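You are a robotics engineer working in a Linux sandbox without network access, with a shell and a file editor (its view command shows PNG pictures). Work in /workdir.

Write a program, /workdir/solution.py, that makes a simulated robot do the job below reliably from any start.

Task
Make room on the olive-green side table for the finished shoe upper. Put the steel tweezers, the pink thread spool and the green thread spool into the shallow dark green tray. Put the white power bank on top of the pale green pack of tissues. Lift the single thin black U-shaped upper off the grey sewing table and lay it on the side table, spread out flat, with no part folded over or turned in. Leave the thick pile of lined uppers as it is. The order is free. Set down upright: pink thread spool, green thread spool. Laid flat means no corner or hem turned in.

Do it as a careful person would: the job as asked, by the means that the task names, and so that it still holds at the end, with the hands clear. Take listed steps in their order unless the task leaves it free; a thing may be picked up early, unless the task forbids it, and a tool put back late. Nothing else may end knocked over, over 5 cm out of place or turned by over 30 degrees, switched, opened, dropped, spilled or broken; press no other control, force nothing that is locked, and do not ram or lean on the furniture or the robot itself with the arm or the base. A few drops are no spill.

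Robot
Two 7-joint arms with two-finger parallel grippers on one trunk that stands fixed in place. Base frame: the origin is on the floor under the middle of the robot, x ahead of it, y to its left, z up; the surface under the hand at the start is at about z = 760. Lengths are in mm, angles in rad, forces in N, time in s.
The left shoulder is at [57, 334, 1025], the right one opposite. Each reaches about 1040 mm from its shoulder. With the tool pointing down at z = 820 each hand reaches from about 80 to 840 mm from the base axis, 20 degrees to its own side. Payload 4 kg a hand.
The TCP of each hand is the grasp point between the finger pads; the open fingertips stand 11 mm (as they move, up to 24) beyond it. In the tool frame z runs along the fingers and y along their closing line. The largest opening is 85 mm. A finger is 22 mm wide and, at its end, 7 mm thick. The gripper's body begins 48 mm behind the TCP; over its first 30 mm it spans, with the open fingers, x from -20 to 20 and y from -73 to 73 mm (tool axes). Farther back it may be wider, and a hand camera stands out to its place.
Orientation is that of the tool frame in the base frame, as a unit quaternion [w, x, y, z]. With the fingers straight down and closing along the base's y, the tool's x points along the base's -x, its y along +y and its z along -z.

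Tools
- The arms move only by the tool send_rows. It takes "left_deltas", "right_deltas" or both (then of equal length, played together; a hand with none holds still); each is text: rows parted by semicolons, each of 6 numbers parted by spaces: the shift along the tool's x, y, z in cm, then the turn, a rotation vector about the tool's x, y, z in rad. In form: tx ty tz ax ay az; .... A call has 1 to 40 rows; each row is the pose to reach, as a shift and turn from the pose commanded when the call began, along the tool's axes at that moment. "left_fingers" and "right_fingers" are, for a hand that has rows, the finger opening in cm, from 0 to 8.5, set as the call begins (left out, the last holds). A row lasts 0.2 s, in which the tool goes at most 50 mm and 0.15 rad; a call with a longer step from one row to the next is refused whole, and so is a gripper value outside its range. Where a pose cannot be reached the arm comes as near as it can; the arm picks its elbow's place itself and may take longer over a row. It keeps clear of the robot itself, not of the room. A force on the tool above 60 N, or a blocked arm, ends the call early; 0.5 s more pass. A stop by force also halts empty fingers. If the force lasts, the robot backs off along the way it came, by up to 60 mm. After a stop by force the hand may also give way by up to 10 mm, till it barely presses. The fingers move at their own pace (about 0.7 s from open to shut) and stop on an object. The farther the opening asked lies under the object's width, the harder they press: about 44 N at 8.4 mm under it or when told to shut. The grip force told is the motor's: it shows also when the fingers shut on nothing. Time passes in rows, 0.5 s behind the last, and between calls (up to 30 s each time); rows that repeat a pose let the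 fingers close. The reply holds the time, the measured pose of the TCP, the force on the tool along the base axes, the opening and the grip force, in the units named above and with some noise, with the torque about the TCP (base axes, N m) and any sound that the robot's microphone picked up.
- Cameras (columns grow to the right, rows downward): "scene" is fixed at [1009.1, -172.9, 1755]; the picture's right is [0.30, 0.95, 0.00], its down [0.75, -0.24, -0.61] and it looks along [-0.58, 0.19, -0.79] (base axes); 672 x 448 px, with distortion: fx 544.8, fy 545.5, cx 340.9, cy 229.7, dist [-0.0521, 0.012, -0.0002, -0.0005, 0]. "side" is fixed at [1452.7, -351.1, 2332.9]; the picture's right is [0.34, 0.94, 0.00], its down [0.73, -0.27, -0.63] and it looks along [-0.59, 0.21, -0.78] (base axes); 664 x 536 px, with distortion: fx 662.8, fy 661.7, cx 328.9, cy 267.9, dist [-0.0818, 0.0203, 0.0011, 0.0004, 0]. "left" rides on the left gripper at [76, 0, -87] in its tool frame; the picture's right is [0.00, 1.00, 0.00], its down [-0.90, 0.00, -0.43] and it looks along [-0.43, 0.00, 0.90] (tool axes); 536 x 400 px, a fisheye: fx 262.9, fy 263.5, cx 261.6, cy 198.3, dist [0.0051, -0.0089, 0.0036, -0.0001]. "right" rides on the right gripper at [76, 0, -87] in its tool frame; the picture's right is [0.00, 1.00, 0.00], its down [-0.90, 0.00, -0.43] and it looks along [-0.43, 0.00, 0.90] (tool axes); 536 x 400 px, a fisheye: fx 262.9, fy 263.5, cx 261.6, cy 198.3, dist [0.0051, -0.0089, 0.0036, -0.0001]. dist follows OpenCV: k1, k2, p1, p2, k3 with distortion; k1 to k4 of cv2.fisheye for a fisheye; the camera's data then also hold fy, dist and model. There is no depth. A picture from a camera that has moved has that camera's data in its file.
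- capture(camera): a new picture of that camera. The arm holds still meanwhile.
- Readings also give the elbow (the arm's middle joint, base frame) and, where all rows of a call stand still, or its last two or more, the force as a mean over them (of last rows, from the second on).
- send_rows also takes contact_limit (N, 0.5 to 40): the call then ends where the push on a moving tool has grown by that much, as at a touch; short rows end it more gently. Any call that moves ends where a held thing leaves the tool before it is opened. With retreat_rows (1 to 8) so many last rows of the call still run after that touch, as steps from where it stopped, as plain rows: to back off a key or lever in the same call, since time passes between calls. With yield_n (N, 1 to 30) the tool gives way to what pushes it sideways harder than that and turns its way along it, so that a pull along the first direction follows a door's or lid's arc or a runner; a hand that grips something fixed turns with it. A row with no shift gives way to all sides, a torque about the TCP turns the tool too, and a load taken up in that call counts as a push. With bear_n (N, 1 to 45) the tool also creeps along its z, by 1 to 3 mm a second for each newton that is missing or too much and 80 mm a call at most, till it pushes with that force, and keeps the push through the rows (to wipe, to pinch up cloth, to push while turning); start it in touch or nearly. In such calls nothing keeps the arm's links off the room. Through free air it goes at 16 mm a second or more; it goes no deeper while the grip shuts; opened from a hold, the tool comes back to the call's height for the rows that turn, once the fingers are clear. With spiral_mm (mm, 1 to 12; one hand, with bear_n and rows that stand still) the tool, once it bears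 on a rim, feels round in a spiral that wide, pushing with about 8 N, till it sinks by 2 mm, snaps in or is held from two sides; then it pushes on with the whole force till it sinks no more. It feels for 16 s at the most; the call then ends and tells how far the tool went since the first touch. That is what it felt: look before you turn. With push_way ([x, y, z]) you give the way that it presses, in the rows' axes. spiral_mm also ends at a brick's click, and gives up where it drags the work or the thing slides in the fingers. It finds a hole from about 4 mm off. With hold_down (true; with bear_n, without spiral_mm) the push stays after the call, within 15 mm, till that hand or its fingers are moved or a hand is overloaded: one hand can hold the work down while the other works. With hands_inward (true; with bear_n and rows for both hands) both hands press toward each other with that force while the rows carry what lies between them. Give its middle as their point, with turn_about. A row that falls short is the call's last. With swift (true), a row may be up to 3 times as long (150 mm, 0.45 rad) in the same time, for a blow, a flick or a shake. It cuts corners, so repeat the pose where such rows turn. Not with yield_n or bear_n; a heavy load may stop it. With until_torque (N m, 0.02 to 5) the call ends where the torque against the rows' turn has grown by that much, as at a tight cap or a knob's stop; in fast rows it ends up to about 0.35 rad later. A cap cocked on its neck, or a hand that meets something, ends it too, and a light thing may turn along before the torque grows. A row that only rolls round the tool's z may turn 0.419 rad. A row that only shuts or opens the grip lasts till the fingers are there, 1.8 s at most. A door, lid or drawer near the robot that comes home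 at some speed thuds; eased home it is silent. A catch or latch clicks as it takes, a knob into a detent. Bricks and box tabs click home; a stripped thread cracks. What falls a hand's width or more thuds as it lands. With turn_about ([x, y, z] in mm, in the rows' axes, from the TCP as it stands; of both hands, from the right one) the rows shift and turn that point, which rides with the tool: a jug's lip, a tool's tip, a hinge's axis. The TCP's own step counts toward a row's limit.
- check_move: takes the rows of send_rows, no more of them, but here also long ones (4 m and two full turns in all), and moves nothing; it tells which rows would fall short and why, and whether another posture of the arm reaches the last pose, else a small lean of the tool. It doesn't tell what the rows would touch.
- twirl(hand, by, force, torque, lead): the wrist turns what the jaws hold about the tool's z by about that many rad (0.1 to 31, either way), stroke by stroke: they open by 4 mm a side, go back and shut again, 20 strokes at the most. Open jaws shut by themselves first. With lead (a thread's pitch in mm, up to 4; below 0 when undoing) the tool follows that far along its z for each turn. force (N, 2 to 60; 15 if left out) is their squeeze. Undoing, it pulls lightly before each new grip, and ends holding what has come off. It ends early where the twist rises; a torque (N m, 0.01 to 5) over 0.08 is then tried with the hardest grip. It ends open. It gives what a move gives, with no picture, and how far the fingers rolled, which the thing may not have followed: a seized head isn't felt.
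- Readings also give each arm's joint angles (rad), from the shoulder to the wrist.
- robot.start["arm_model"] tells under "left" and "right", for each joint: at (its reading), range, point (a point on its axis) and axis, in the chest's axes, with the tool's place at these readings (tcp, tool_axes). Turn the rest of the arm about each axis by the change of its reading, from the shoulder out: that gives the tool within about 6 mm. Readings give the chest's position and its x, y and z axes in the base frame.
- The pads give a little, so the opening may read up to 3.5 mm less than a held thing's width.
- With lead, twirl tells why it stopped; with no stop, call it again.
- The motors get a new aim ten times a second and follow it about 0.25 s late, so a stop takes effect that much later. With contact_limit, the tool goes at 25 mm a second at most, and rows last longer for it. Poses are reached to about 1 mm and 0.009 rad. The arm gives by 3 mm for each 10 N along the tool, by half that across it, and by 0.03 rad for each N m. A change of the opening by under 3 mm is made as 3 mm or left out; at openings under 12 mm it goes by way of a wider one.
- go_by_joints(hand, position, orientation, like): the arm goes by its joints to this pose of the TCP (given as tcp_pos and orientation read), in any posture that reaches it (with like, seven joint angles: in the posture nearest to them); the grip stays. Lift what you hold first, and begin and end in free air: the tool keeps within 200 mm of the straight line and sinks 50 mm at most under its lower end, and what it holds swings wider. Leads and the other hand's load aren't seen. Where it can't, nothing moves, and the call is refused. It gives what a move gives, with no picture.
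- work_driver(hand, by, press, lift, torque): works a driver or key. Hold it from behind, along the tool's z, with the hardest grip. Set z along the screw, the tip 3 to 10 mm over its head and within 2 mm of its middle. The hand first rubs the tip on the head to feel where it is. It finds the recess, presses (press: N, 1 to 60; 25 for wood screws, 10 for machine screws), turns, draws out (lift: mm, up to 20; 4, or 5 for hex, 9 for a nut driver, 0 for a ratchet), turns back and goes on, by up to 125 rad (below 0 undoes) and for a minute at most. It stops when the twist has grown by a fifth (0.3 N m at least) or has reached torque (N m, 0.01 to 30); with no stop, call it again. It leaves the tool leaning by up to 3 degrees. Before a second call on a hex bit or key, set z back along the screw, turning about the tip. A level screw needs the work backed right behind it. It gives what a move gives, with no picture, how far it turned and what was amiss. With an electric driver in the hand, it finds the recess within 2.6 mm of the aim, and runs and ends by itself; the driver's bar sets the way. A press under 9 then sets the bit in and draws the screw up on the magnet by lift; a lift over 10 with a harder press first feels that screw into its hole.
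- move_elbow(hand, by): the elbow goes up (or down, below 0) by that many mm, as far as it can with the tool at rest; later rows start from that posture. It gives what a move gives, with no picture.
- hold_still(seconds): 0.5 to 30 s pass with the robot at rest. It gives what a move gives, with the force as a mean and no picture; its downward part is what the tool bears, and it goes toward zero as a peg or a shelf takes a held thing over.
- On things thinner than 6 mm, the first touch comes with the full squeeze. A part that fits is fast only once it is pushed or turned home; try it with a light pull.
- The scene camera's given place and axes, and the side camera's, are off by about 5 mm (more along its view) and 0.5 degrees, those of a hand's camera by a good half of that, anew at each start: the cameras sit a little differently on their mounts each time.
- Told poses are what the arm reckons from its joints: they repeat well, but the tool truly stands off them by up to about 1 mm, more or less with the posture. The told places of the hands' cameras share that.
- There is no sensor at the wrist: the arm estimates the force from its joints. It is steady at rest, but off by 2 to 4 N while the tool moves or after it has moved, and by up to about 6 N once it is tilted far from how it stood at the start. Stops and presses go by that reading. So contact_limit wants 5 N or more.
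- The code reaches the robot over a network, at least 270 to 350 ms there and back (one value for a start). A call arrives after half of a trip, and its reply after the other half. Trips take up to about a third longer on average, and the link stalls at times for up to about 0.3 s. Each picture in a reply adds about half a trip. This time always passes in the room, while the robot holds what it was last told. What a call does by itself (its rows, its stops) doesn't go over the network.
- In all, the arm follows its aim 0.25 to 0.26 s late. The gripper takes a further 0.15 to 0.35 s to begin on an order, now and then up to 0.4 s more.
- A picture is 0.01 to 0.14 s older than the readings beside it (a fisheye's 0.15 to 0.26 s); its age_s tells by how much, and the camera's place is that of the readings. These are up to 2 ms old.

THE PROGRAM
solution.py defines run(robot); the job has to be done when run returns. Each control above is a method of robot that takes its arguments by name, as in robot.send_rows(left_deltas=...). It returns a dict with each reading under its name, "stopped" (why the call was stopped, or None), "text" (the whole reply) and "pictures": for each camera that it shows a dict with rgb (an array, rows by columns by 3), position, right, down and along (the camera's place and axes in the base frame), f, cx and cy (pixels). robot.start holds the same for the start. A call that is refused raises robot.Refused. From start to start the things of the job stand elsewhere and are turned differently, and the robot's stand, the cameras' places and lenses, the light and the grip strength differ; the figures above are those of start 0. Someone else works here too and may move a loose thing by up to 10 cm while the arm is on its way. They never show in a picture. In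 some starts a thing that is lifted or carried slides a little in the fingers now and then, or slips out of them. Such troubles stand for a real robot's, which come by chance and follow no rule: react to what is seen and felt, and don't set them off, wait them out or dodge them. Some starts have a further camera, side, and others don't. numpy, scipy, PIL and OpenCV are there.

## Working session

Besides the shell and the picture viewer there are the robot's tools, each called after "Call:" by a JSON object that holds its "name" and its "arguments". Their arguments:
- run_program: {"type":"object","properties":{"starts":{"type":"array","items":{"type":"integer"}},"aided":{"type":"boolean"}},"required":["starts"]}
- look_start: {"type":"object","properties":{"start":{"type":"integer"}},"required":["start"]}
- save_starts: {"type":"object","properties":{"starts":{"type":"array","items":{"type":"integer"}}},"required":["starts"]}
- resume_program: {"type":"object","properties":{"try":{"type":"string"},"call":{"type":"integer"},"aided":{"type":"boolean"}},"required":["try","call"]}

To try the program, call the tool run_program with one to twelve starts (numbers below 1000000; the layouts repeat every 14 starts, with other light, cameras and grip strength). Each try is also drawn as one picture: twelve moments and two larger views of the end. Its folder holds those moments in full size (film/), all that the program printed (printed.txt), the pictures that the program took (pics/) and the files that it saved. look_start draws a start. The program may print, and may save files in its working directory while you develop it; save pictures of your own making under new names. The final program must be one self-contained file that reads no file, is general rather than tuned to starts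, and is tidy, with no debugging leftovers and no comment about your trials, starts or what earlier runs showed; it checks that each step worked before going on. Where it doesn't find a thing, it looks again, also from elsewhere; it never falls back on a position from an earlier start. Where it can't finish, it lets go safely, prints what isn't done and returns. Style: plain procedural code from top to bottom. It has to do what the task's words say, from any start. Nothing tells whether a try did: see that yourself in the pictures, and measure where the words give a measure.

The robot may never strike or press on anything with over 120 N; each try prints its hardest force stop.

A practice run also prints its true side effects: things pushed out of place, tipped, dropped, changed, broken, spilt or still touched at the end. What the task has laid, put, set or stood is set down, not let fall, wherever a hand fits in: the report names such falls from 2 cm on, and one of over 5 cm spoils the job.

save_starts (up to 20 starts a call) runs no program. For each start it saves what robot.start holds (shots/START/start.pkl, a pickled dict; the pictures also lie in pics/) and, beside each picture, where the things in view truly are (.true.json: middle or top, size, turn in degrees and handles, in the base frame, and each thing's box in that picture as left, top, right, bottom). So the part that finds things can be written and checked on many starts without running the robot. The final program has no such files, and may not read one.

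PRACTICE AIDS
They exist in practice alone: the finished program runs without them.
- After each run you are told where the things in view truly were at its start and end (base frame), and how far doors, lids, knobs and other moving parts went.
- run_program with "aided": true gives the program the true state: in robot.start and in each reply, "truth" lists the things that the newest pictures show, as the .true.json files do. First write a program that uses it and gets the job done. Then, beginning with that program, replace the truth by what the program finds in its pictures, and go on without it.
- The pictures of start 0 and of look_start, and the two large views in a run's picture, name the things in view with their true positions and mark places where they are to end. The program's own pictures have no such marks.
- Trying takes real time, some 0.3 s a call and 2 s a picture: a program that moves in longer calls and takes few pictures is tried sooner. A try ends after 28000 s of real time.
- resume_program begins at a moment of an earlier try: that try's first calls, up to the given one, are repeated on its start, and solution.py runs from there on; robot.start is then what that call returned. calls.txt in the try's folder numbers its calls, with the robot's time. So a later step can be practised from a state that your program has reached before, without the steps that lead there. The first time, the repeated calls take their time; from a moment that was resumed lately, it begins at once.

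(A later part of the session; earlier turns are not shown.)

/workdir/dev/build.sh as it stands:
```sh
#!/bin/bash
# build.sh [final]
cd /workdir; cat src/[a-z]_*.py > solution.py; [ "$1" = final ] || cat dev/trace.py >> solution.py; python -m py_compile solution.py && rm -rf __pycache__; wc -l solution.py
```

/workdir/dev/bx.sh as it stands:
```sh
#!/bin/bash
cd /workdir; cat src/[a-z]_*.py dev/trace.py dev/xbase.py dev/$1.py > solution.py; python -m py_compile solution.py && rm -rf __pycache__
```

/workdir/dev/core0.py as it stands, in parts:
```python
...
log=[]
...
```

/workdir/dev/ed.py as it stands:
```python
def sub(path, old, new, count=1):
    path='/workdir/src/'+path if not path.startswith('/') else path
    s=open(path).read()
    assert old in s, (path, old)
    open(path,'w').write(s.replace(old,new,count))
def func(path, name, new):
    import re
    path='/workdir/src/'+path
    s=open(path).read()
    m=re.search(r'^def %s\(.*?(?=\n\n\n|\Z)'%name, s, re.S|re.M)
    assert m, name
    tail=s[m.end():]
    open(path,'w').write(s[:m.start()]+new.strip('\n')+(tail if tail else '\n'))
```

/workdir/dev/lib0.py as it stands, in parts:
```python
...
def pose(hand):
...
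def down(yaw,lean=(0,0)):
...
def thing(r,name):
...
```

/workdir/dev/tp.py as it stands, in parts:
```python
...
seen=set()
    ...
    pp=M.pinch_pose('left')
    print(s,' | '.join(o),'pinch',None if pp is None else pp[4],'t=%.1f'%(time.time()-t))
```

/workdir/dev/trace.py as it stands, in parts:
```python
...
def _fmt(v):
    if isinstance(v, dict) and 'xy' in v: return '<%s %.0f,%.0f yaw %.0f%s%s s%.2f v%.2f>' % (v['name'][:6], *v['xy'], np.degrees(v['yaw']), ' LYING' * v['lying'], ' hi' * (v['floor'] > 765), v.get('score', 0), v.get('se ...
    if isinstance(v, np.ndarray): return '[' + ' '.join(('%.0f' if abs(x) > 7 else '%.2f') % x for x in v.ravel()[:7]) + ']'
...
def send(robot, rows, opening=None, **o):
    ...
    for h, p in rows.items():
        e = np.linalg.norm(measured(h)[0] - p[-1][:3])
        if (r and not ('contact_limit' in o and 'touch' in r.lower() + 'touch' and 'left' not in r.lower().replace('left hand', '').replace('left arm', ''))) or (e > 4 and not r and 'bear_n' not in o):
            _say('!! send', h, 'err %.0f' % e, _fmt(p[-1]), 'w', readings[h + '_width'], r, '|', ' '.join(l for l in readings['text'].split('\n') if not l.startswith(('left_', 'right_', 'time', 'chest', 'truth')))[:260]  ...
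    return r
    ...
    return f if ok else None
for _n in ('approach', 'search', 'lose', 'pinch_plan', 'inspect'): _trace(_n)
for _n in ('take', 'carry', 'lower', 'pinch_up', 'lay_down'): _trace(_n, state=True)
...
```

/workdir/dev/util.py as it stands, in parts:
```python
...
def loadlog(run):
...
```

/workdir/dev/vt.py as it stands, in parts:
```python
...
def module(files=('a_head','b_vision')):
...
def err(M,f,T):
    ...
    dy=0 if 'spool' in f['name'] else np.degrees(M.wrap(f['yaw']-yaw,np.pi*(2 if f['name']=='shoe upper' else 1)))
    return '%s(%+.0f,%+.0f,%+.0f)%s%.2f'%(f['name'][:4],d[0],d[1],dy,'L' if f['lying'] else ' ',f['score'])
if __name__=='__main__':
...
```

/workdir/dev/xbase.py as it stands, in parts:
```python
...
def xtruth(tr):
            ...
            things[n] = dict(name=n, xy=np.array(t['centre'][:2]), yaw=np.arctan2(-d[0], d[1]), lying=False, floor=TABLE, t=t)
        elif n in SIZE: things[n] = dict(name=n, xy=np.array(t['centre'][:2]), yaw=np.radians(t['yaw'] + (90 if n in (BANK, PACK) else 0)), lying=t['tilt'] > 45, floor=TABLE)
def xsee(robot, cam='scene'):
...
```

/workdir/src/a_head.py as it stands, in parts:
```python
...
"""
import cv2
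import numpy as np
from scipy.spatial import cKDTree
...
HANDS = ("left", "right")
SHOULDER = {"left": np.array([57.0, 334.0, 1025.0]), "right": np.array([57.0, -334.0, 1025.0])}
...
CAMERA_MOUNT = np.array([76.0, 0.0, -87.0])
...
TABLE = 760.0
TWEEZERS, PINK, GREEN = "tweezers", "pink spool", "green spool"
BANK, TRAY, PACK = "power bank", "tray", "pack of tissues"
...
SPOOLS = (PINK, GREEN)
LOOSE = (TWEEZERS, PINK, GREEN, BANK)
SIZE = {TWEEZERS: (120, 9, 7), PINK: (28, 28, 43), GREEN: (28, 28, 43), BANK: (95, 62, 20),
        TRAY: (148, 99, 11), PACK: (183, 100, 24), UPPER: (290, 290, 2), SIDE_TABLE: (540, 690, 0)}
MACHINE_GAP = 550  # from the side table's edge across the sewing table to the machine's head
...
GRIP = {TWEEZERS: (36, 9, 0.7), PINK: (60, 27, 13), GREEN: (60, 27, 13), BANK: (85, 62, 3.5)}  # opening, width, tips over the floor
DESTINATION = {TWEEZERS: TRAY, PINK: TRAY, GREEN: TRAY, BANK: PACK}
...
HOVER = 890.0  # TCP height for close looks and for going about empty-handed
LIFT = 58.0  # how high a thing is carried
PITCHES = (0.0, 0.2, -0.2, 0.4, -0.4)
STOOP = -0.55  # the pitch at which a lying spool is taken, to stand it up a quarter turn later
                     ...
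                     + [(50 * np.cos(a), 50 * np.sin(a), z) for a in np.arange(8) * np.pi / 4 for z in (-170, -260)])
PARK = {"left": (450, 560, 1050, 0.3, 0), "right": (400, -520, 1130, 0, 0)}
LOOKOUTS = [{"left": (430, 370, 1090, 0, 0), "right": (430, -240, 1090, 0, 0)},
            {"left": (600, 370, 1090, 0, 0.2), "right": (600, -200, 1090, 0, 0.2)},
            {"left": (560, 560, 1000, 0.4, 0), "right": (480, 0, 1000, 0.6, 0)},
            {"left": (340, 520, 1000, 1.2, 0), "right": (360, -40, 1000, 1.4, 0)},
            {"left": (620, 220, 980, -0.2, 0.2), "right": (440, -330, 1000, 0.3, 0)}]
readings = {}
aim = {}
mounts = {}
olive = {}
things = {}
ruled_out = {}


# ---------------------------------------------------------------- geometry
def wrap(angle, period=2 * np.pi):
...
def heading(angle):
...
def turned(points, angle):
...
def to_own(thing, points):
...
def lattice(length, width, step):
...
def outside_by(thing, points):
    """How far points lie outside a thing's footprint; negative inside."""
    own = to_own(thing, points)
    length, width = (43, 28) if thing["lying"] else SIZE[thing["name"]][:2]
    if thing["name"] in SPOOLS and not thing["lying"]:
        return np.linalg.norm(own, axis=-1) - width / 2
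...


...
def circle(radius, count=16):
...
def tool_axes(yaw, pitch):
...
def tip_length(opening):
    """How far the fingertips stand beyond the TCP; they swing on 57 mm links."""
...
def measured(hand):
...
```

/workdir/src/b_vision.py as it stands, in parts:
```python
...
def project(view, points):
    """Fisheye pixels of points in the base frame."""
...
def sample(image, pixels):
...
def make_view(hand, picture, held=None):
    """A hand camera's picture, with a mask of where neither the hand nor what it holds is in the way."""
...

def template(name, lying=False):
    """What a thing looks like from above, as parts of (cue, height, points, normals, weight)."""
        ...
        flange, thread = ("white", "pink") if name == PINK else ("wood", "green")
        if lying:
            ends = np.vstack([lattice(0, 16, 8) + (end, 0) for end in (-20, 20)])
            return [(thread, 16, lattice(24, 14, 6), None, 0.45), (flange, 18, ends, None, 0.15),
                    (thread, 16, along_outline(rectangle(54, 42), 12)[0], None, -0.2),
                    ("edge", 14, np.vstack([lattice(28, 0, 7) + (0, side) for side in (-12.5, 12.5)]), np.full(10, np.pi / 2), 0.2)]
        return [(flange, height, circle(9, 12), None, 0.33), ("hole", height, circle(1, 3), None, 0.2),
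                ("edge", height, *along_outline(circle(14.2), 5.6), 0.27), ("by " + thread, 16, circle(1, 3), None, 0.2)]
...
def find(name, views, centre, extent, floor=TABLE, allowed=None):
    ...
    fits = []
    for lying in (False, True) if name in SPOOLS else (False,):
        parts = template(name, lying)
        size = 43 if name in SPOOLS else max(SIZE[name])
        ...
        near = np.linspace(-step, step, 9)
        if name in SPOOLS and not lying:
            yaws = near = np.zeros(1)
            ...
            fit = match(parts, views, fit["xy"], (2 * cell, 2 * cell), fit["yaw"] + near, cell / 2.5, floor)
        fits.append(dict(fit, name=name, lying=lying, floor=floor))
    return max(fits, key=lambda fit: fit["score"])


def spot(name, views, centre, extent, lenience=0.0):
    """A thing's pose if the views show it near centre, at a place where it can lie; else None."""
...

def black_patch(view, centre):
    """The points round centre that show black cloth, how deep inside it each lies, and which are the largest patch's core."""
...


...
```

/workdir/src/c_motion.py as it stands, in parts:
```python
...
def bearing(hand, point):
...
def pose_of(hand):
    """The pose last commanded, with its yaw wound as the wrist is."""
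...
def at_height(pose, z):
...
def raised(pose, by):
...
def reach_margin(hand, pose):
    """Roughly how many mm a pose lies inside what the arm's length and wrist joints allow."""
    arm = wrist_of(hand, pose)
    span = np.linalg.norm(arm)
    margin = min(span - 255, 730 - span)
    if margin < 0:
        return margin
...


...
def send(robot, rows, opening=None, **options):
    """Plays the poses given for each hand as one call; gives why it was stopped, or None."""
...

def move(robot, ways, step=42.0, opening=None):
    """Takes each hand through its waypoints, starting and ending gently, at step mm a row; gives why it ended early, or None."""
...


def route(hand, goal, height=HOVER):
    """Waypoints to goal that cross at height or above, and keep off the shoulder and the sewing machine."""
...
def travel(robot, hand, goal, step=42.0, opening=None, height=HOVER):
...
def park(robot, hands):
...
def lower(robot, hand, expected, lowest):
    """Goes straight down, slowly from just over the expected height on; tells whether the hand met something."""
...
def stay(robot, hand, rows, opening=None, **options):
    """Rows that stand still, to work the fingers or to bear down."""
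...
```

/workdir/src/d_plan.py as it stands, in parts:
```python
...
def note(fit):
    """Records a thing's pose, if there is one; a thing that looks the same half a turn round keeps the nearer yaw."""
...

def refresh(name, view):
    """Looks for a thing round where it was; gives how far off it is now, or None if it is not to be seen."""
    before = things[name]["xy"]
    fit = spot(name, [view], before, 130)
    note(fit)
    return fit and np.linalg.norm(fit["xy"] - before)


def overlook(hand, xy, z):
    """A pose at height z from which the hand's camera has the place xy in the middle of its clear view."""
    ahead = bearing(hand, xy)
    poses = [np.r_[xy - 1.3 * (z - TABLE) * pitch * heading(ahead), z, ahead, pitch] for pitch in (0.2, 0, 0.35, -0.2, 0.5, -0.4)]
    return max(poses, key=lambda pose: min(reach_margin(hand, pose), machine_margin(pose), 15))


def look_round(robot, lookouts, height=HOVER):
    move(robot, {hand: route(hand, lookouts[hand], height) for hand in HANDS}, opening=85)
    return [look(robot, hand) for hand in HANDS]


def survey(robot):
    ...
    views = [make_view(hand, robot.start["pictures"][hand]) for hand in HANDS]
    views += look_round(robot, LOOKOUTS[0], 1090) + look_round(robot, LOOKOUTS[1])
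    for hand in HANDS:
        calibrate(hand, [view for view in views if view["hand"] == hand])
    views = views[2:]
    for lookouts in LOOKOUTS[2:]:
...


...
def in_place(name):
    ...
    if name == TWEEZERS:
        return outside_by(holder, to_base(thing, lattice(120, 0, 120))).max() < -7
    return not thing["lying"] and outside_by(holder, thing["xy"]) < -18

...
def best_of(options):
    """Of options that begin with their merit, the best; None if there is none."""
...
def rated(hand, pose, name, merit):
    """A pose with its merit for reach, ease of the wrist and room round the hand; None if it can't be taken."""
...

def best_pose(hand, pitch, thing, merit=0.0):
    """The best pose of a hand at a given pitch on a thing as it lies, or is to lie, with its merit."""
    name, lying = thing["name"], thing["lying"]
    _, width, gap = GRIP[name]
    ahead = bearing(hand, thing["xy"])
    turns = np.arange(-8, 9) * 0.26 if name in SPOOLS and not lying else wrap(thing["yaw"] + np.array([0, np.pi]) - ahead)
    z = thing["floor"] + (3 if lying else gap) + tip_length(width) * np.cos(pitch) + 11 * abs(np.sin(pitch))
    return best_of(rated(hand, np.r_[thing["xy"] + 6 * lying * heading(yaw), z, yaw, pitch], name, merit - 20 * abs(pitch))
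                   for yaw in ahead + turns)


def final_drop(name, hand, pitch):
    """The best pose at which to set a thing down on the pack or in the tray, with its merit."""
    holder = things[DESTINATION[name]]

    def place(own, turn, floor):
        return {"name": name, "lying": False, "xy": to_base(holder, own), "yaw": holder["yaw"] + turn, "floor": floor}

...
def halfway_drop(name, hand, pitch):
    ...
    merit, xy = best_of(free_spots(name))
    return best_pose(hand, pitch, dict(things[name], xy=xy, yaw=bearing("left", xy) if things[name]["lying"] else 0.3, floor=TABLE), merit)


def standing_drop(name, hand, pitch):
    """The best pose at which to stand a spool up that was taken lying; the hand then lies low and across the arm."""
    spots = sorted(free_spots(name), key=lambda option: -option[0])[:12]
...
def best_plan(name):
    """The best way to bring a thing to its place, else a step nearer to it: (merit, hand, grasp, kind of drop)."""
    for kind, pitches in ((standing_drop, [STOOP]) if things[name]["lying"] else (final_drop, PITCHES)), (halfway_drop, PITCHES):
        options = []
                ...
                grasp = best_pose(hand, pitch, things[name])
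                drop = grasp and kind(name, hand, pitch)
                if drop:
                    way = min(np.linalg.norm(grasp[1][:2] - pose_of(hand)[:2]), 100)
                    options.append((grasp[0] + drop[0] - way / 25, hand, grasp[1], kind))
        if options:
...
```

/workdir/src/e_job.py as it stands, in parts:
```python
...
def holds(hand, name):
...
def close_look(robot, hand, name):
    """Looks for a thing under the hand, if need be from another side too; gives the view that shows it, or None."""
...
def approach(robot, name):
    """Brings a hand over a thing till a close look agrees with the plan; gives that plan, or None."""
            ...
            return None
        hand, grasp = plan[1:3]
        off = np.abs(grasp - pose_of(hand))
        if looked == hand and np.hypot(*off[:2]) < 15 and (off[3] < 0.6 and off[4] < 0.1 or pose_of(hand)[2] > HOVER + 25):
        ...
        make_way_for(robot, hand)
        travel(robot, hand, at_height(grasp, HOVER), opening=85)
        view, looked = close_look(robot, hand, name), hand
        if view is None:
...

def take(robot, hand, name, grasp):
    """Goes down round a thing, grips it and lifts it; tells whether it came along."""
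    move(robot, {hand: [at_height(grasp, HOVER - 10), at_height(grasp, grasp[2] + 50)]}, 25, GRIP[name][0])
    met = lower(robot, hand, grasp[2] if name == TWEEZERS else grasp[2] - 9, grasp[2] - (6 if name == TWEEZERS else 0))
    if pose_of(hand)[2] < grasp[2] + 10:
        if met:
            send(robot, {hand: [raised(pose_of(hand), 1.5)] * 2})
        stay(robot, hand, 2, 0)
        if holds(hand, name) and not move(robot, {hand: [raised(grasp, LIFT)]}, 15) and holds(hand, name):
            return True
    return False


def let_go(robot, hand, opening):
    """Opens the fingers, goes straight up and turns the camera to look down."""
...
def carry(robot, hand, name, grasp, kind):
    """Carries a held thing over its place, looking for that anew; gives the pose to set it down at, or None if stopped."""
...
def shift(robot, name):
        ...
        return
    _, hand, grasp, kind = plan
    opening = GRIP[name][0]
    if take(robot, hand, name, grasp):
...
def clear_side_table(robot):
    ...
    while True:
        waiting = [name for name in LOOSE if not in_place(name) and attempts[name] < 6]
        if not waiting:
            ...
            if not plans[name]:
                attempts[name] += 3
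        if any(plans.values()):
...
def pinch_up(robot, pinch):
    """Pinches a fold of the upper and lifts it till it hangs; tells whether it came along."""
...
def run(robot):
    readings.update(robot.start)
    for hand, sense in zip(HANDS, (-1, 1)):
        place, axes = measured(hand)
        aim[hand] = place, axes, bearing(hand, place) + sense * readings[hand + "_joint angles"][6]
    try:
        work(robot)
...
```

View /workdir/runs/016_start4/film.png

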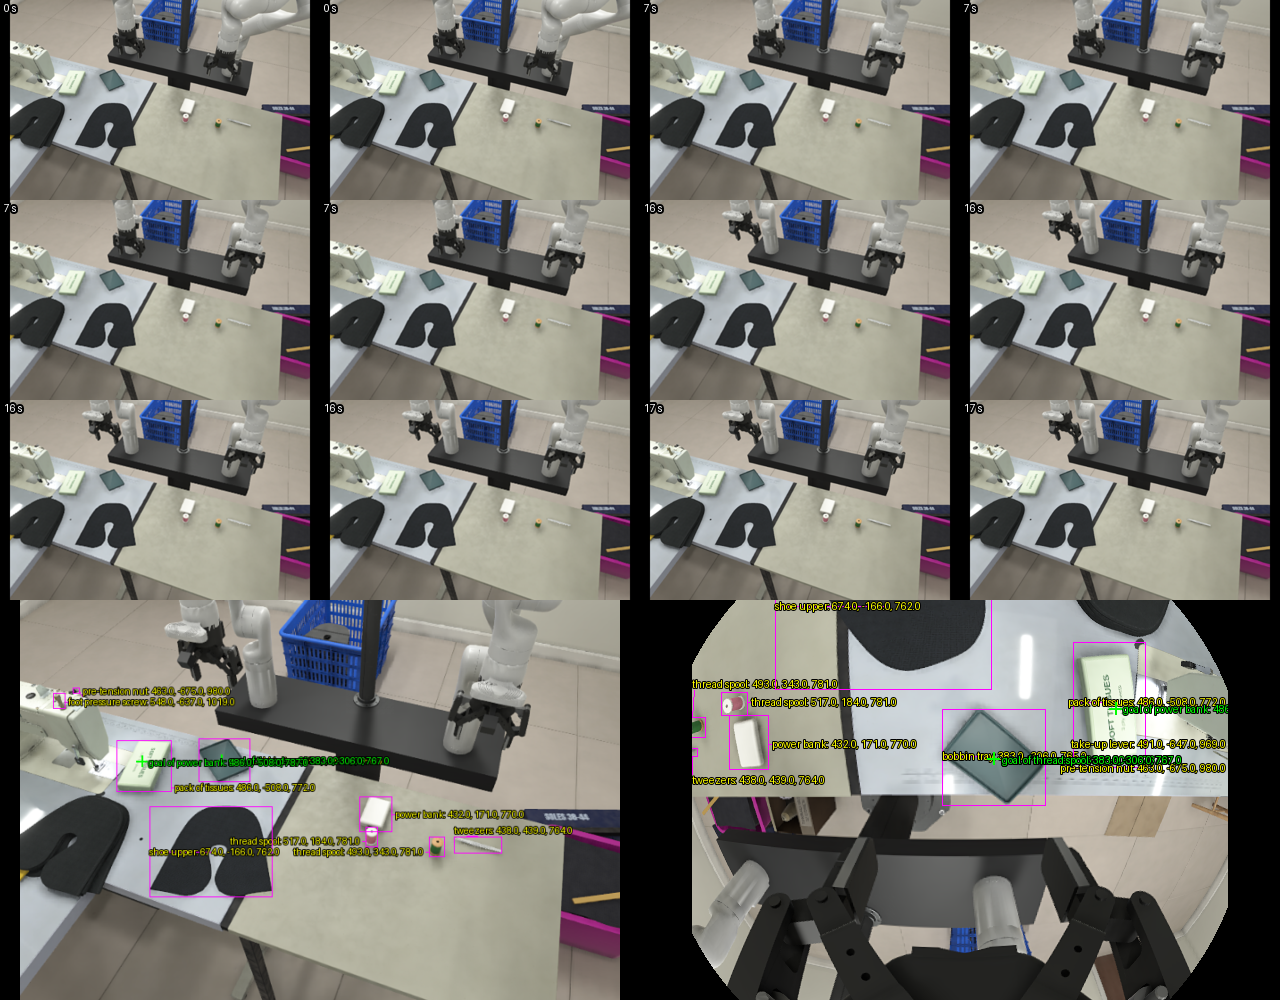

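```bash
cd /workdir; python - <<'E'
import sys; sys.path.insert(0,'dev')
from ed import *
sub('a_head.py','LOOSE = (TWEEZERS, PINK, GREEN, BANK)\n','LOOSE = (TWEEZERS, PINK, GREEN, BANK)\nUPRIGHT, LYING, INVERTED = "upright", "lying", "inverted"\n')
sub('a_head.py','PARK = {"left": (450, 560, 1050, 0.3, 0)','POSTURE = [0, 0.3, 0, 1.4, 0, 1.45, 0]  # joint angles with the elbow on top and room to turn either way\nPARK = {"left": (380, 640, 1050, 0.5, 0)')
sub('a_head.py','ruled_out = {}\n','ruled_out = {}\nawkward = Counter()\n')
sub('a_head.py','import cv2\n','from collections import Counter\n\nimport cv2\n')
sub('a_head.py','''    length, width = (43, 28) if thing["lying"] else SIZE[thing["name"]][:2]
    if thing["name"] in SPOOLS and not thing["lying"]:''','''    length, width = (43, 28) if thing["stance"] == LYING else SIZE[thing["name"]][:2]
    if length == width and thing["name"] in SPOOLS:''')
sub('b_vision.py','def template(name, lying=False):','def template(name, stance=UPRIGHT):')
sub('b_vision.py','        if lying:\n','        if stance == LYING:\n')
sub('b_vision.py','("hole", height, circle(1, 3), None, 0.2),','("hole", height, circle(1, 3), None, 0.2 if stance == UPRIGHT else -0.2),')
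sub('b_vision.py','''    for lying in (False, True) if name in SPOOLS else (False,):
        parts = template(name, lying)''','''    for stance in (UPRIGHT, LYING, INVERTED) if name in SPOOLS else (UPRIGHT,):
        parts = template(name, stance)''')
sub('b_vision.py','if name in SPOOLS and not lying:','if name in SPOOLS and stance != LYING:')
sub('b_vision.py','name=name, lying=lying, floor=floor','name=name, stance=stance, floor=floor')
sub('b_vision.py','''    return max(fits, key=lambda fit: fit["score"])


def spot''','''    return max(fits, key=lambda fit: fit["score"] + 0.05 * (fit["stance"] == UPRIGHT))


def spot''')
sub('b_vision.py','def black_patch(','''def top_end(view, spool):
    """The way a lying spool's top points, if the view shows one of its ends: only the top has a hole. Else None."""
    camera = view["tcp"] + view["axes"] @ CAMERA_MOUNT - np.r_[spool["xy"], spool["floor"]]
    along = camera[:2] @ heading(spool["yaw"])
    if abs(along) < 21 + 0.33 * np.linalg.norm(camera):
        return None
    facing = spool["yaw"] + np.pi * (along < 0)
    middles = spool["xy"] + turned(lattice(16, 10, 0.5) + (21, 0), facing)
    ring = np.vstack([(0, 0), circle(8, 12)])
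    points = np.c_[middles, np.full(len(middles), spool["floor"] + 15)][:, None] + np.c_[ring[:, :1] * heading(facing + np.pi / 2), ring[:, 1]]
    light = sample(np.log(view["rgb"].mean(2) + 8).astype(np.float32), project(view, points))
    return facing + np.pi * ((light[:, 1:].min(1) - light[:, 0]).max() < 0.2)


def black_patch(''')
sub('c_motion.py','''    margin = min(span - 255, 730 - span)
''','''    other_shoulder = SHOULDER[hand][:2] * (1, -1)
    apart = min(np.linalg.norm(point - other_shoulder) for point in (pose[:2], SHOULDER[hand][:2] + arm[:2]))
    margin = min(span - 255, 730 - span, apart - 235)
''')
sub('c_motion.py',"what the arm's length and wrist joints allow.","what the arm's length, its wrist joints and the other arm allow.")
sub('c_motion.py','def move(robot','''def straighten(robot, hand, pose):
    """Brings an arm to a pose in the plain posture that the reckoning of its reach assumes."""
    x, y, z, w = Rotation.from_matrix(tool_axes(*pose[3:])).as_quat()
    try:
        readings.update(robot.go_by_joints(hand=hand, position=list(pose[:3]), orientation=[w, x, y, z], like=POSTURE))
    except robot.Refused as refusal:
        print(f"The {hand} arm keeps its posture: {refusal}")
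    place, axes = measured(hand)
    aim[hand] = place, axes, bearing(hand, place) + readings[hand + "_joint angles"][6] * (-1 if hand == "left" else 1)


def move(robot''')
func('d_plan.py','refresh','''
def refresh(name, view):
    """Looks for a thing round where it was; gives how far off it is now, or None if it is not to be seen."""
    before, fit = things[name], spot(name, [view], things[name]["xy"], 130)
    if fit is None:
        return None
    moved = np.linalg.norm(fit["xy"] - before["xy"])
    if fit["stance"] == LYING:
        top = top_end(view, fit)
        fit["top"] = before.get("top") if top is None and moved < 20 else top
    note(fit)
    return moved
''')
sub('d_plan.py','''    views += look_round(robot, LOOKOUTS[0], 1090) + look_round(robot, LOOKOUTS[1])''','''    for hand in HANDS:
        straighten(robot, hand, LOOKOUTS[0][hand])
    views += look_round(robot, LOOKOUTS[0]) + look_round(robot, LOOKOUTS[1])''')
sub('d_plan.py','''def look_round(robot, lookouts, height=HOVER):
    move(robot, {hand: route(hand, lookouts[hand], height) for''','''def look_round(robot, lookouts):
    move(robot, {hand: route(hand, lookouts[hand]) for''')
sub('d_plan.py','.max() < -7\n    return not thing["lying"] and','.max() < -2\n    return thing["stance"] == UPRIGHT and')
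func('d_plan.py','best_pose','''
def best_pose(hand, pitch, thing, merit=0.0):
    """The best pose of a hand at a given pitch on a thing as it lies, or is to lie, with its merit."""
    name, tipped = thing["name"], thing["stance"] != UPRIGHT
    _, width, gap = GRIP[name]
    ahead = bearing(hand, thing["xy"])
    turns = wrap(thing["yaw"] + np.array([0, np.pi]) - ahead)
    if name in SPOOLS and thing["stance"] != LYING:
        turns = np.arange(-8, 9) * 0.26
    if pitch == STOOP and thing.get("top") is not None:
        turns = turns[np.cos(ahead + turns - thing["top"]) > 0]
    z = thing["floor"] + (3 if tipped else gap) + tip_length(width) * np.cos(pitch) + 11 * abs(np.sin(pitch))
    return best_of(rated(hand, np.r_[thing["xy"] + 7 * tipped * heading(yaw), z, yaw, pitch], name, merit - 20 * abs(pitch))
                   for yaw in ahead + turns)
''')
sub('d_plan.py','"lying": False, ','"stance": UPRIGHT, ')
sub('d_plan.py','''    return best_pose(hand, pitch, dict(things[name], xy=xy, yaw=bearing("left", xy) if things[name]["lying"] else 0.3, floor=TABLE), merit)''',
'''    yaw = bearing("left", xy) - 1.3 if name in SPOOLS else 0.3
    return best_pose(hand, pitch, dict(things[name], xy=xy, yaw=yaw, floor=TABLE, top=None), merit)''')
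sub('d_plan.py','''def standing_drop(name, hand, pitch):
    """The best pose at which to stand a spool up that was taken lying; the hand then lies low and across the arm."""''','''def righting_drop(name, hand, pitch):
    """The best pose at which to set a tipped spool down a quarter turn on; the hand then lies low and across the arm."""''')
sub('d_plan.py','''    for kind, pitches in ((standing_drop, [STOOP]) if things[name]["lying"] else (final_drop, PITCHES)), (halfway_drop, PITCHES):''','''    direct = (final_drop, PITCHES) if things[name]["stance"] == UPRIGHT else (righting_drop, [STOOP])
    for kind, pitches in (direct, (halfway_drop, PITCHES)):''')
sub('d_plan.py','''                drop = grasp and kind(name, hand, pitch)
''','''                drop = grasp and awkward[name, hand, kind] < 2 and kind(name, hand, pitch)
''')
sub('d_plan.py','grasp[0] + drop[0] - way / 25, hand','grasp[0] + drop[0] - way / 25 - 40 * awkward[name, hand, kind], hand')

sub('e_job.py','''        hand, grasp = plan[1:3]
''','''        _, hand, grasp, kind = plan
''')
sub('e_job.py','''        travel(robot, hand, at_height(grasp, HOVER), opening=85)
        view,''','''        if travel(robot, hand, at_height(grasp, HOVER), opening=85):
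            awkward[name, hand, kind] += 1
            park(robot, [hand])
            return None
        view,''')
func('e_job.py','take','''
def take(robot, hand, name, grasp):
    """Goes down round a thing, grips it and lifts it; tells whether it came along."""
    if move(robot, {hand: [at_height(grasp, HOVER - 10), at_height(grasp, grasp[2] + 50)]}, 25, GRIP[name][0]):
        return False
    met = lower(robot, hand, grasp[2] if name == TWEEZERS else grasp[2] - 9, grasp[2] - (6 if name == TWEEZERS else 0))
    if pose_of(hand)[2] > grasp[2] + 10:
        return False
    if met:
        send(robot, {hand: [raised(pose_of(hand), 1.5)] * 2})
    stay(robot, hand, 2, 0)
    return holds(hand, name) and not move(robot, {hand: [raised(grasp, LIFT)]}, 15) and holds(hand, name)
''')
sub('e_job.py','''        if drop:
            return None if travel(robot, hand, at_height(drop[1], level), 20, height=level) else drop[1]
''','''        if drop:
            return drop[1]
''')
func('e_job.py','shift','''
def set_down(robot, hand, name, grasp, drop):
    """Takes a held thing over drop and lowers it till it stands; tells whether it got down."""
    level = grasp[2] + LIFT
    if travel(robot, hand, at_height(drop, level), 20, height=level) or not holds(hand, name):
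        return False
    return lower(robot, hand, drop[2], grasp[2] - things[name]["floor"] + TABLE - 10) or pose_of(hand)[2] < drop[2]


def shift(robot, name):
    """One attempt to bring a thing to its place, or nearer to it; ends with a look at where it came to lie."""
    plan = approach(robot, name)
    if plan is None:
        return
    _, hand, grasp, kind = plan
    drop = carry(robot, hand, name, grasp, kind) if take(robot, hand, name, grasp) else None
    if (drop is None or not set_down(robot, hand, name, grasp, drop)) and holds(hand, name):
        awkward[name, hand, kind] += 1
        set_down(robot, hand, name, grasp, grasp)
    let_go(robot, hand, max(GRIP[name][1] + 16, readings[hand + "_width"]))
    ruled_out.pop(name, None)
    things[name].update(xy=pose_of(hand)[:2], top=None)
    view = close_look(robot, hand, name)
    if view is None:
        del things[name]
    elif outside_by(things[DESTINATION[name]], things[name]["xy"]) < 0:
        refresh(DESTINATION[name], view)
''')
sub('e_job.py','attempts[name] < 6]','attempts[name] < 8]')
sub('e_job.py','attempts[name] += 3','attempts[name] += 4')
sub('e_job.py','''    for hand, sense in zip(HANDS, (-1, 1)):
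        place, axes = measured(hand)
        aim[hand] = place, axes, bearing(hand, place) + sense * readings[hand + "_joint angles"][6]
    try:''','    try:')
sub('/workdir/dev/trace.py',"' LYING' * v['lying']","('' if v['stance'] == UPRIGHT else ' ' + v['stance'].upper())")
sub('/workdir/dev/trace.py',"'pinch_plan', 'inspect')","'pinch_plan', 'top_end')")
sub('/workdir/dev/trace.py',"e = np.linalg.norm(measured(h)[0] - p[-1][:3])","e = np.linalg.norm(measured(h)[0] - p[-1][:3]) * (len(p) != 5 or 'reach' in readings['text'])")
sub('/workdir/dev/trace.py',"r, '|', ' '","r, readings[h + '_joint angles'], '|', ' '")
for f in ('vt.py','tp.py','tp2.py','tu.py','xbase.py'):
    s=open('dev/'+f).read().replace('lying=False',"stance='upright'").replace("lying=t['tilt'] > 45","stance=[UPRIGHT,LYING,INVERTED][round(t['tilt']/90)]").replace("f['lying']","f['stance']=='lying'")
    open('dev/'+f,'w').write(s)
E
sed -i "s/^    pp=.*//; s/,'pinch',None if pp is None else pp\[4\]//" dev/tp.py
cat > dev/th.py <<'E'
from vt import *
M=module(('a_head','b_vision','c_motion','d_plan','e_job'))
def load(run,i):
    p=U.loadlog(run)[i]; M.mounts.update(p['mounts']); M.olive.update(p['olive']); M.things.clear()
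    for n,t in p['things'].items(): M.things[n]=dict(t,stance=t.get('stance') or ('lying' if t['lying'] else 'upright'))
    h=p['hand']; x,y,z,w=Rotation.from_matrix(p['axes']).as_quat()
    M.readings.update({h+'_tcp_pos':p['tcp'],h+'_orientation':[w,x,y,z],h+'_width':p['opening']})
    return M.make_view(h,p,p['held'])
if __name__=='__main__':
  for run,i,n,c in [('015_start4',13,M.GREEN,(465,-26)),('015_start4',19,M.GREEN,(465,-26)),('015_start4',20,M.GREEN,(383,141)),('015_start4',21,M.GREEN,(383,141)),('015_start4',25,M.GREEN,(383,141)),('015_start4',12,M.GREEN,(493,343))]+[('009_start1',i,M.PINK,(291,255)) for i in range(4,len(U.loadlog('009_start1')))]:
    v=load(run,i); f=M.spot(n,[v],np.array(c,float),60)
    if f: print(run,i,f['stance'],f['xy'],'%.2f'%f['score'],round(np.degrees(f['yaw'])),M.top_end(v,f) if f['stance']=='lying' else '', v['axes'][:2,0])
E
cd dev; python th.py; python tp.py
```

```text
015_start4 13 lying [465. -26.] 1.00 120 None [ 0.8 -0.5]
015_start4 19 lying [466.5 -29.5] 1.00 123 2.1395348837209305 [-0.5  0.7]
015_start4 20 inverted [383.  142.5] 1.00 0  [-0.3  1. ]
015_start4 21 inverted [384.5 141. ] 1.00 0  [0.8 0.6]
015_start4 12 upright [495. 344.] 1.00 0  [1. 0.]
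009_start1 26 lying [291. 256.] 1.00 53 None [0.2 1. ]
009_start1 27 lying [285. 251.] 0.99 51 0.8837209302325582 [0.5 0.7]
0 twee  37 l +0.2 fina | pink  49 r -0.2 fina | gree  51 r +0.0 fina | powe  54 r +0.0 fina t=0.3
1 twee  55 l +0.0 fina | pink  42 l -0.2 fina | gree  56 l +0.0 fina | powe  47 r +0.0 fina t=0.2
2 twee  47 l +0.2 fina | pink  50 l +0.2 fina | gree  56 l +0.0 fina | powe  54 l +0.0 half t=0.4
3 twee  57 r +0.0 fina | pink  58 l +0.0 fina | gree  58 l +0.0 fina | powe  42 l +0.0 fina t=0.4
4 twee  30 l -0.4 fina | pink  53 r +0.0 fina | gree  52 l +0.0 fina | powe  50 r +0.0 fina t=0.5
5 twee  56 r +0.0 fina | pink  45 l +0.2 fina | gree  49 l +0.2 fina | powe  31 l +0.0 half t=0.3
6 twee  55 r +0.0 fina | pink  58 l +0.0 fina | gree  50 l +0.0 fina | powe  45 r +0.0 fina t=0.3
7 twee  55 l +0.0 fina | pink  57 l +0.0 fina | gree  58 l +0.0 fina | powe  55 r +0.0 fina t=0.3
8 twee  54 l +0.0 fina | pink  57 l +0.0 fina | gree  58 l +0.0 fina | powe  41 r +0.0 fina t=0.3
9 twee  50 r +0.0 fina | pink  37 r +0.4 fina | gree  54 r +0.0 fina | powe  41 r +0.0 fina t=0.3
10 twee  49 l +0.0 fina | pink  58 l +0.0 fina | gree  58 l +0.0 fina | powe  45 l +0.2 fina t=0.2
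11 twee  55 r +0.0 fina | pink  57 l +0.0 fina | gree  57 l +0.0 fina | powe  56 r +0.0 fina t=0.5
12 twee  54 r +0.0 fina | pink  46 l +0.2 fina | gree  49 l +0.0 fina | powe  48 r +0.0 fina t=0.4
13 twee  54 r +0.0 fina | pink  57 l +0.0 fina | gree  57 l +0.0 fina | powe  54 r +0.0 fina t=0.4
```

```bash
cd /workdir; python - <<'E'
import sys; sys.path.insert(0,'dev')
from ed import *
sub('b_vision.py','[(thread, 16, lattice(24, 14, 6), None, 0.45), (flange, 18, ends, None, 0.15),','[(thread, 22, lattice(24, 12, 6), None, 0.45), (flange, 22, ends, None, 0.15),')
sub('b_vision.py','circle(8, 12)])','circle(8, 40)])')
sub('b_vision.py','lattice(16, 10, 0.5)','lattice(14, 8, 0.5)')
E
cd dev; cat > th2.py <<'E'
from th import *
import inspect
src=open('/workdir/src/b_vision.py').read()
a=src.index('def top_end'); b=src.index('def black_patch')
exec(src[a:b].replace('def top_end','def top_dbg').replace('return facing + np.pi * ((light[:, 1:].min(1) - light[:, 0]).max() < 0.2)','c=light[:, 1:].min(1) - light[:, 0]; return round(facing,2), round(float(c.max()),2), to_own(spool,middles[c.argmax()])'),M.__dict__)
if __name__=='__main__':
 for run,i,n,c in [('015_start4',13,M.GREEN,(465,-26)),('015_start4',19,M.GREEN,(465,-26)),('009_start1',26,M.PINK,(291,255)),('009_start1',27,M.PINK,(291,255))]:
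    v=load(run,i); f=M.spot(n,[v],np.array(c,float),60)
    print(run,i,f['stance'],f['xy']-c,'%.2f'%f['score'],round(np.degrees(f['yaw'])),M.top_dbg(v,f))
E
python th2.py
```

```text
015_start4 13 lying [0. 0.] 1.00 120 None
015_start4 19 lying [-1.5  0. ] 1.00 123 (np.float64(2.14), 0.06, array([28. , -3.5]))
009_start1 26 lying [-1.  1.] 1.00 53 None
009_start1 27 lying [-2.5 -2.5] 1.00 53 (np.float64(0.93), 0.69, array([25.5, -0.5]))
```

```bash
cd /workdir; sed -i 's/.max() < 0.2)/.max() < 0.3)/' src/b_vision.py; dev/build.sh; cat > dev/sm.sh <<'E'
#!/bin/bash
# sm.sh RUN : short summary of traced runs
for d in /workdir/runs/$1_start*; do echo "== $(basename $d) $(tail -1 $d/printed.txt | cut -c1-80)"; grep -E "!!|-> None|NONE|take.*False|lower.*left.*xx|LYING|INVERTED|examine|lose|search|half|righting|pinch_up.*False" $d/out.txt | grep -v "lay_down\|top_end" | cut -c1-${2:-170} | head -${3:-14}; done
E
chmod +x dev/sm.sh
```

```text
1142 solution.py
```

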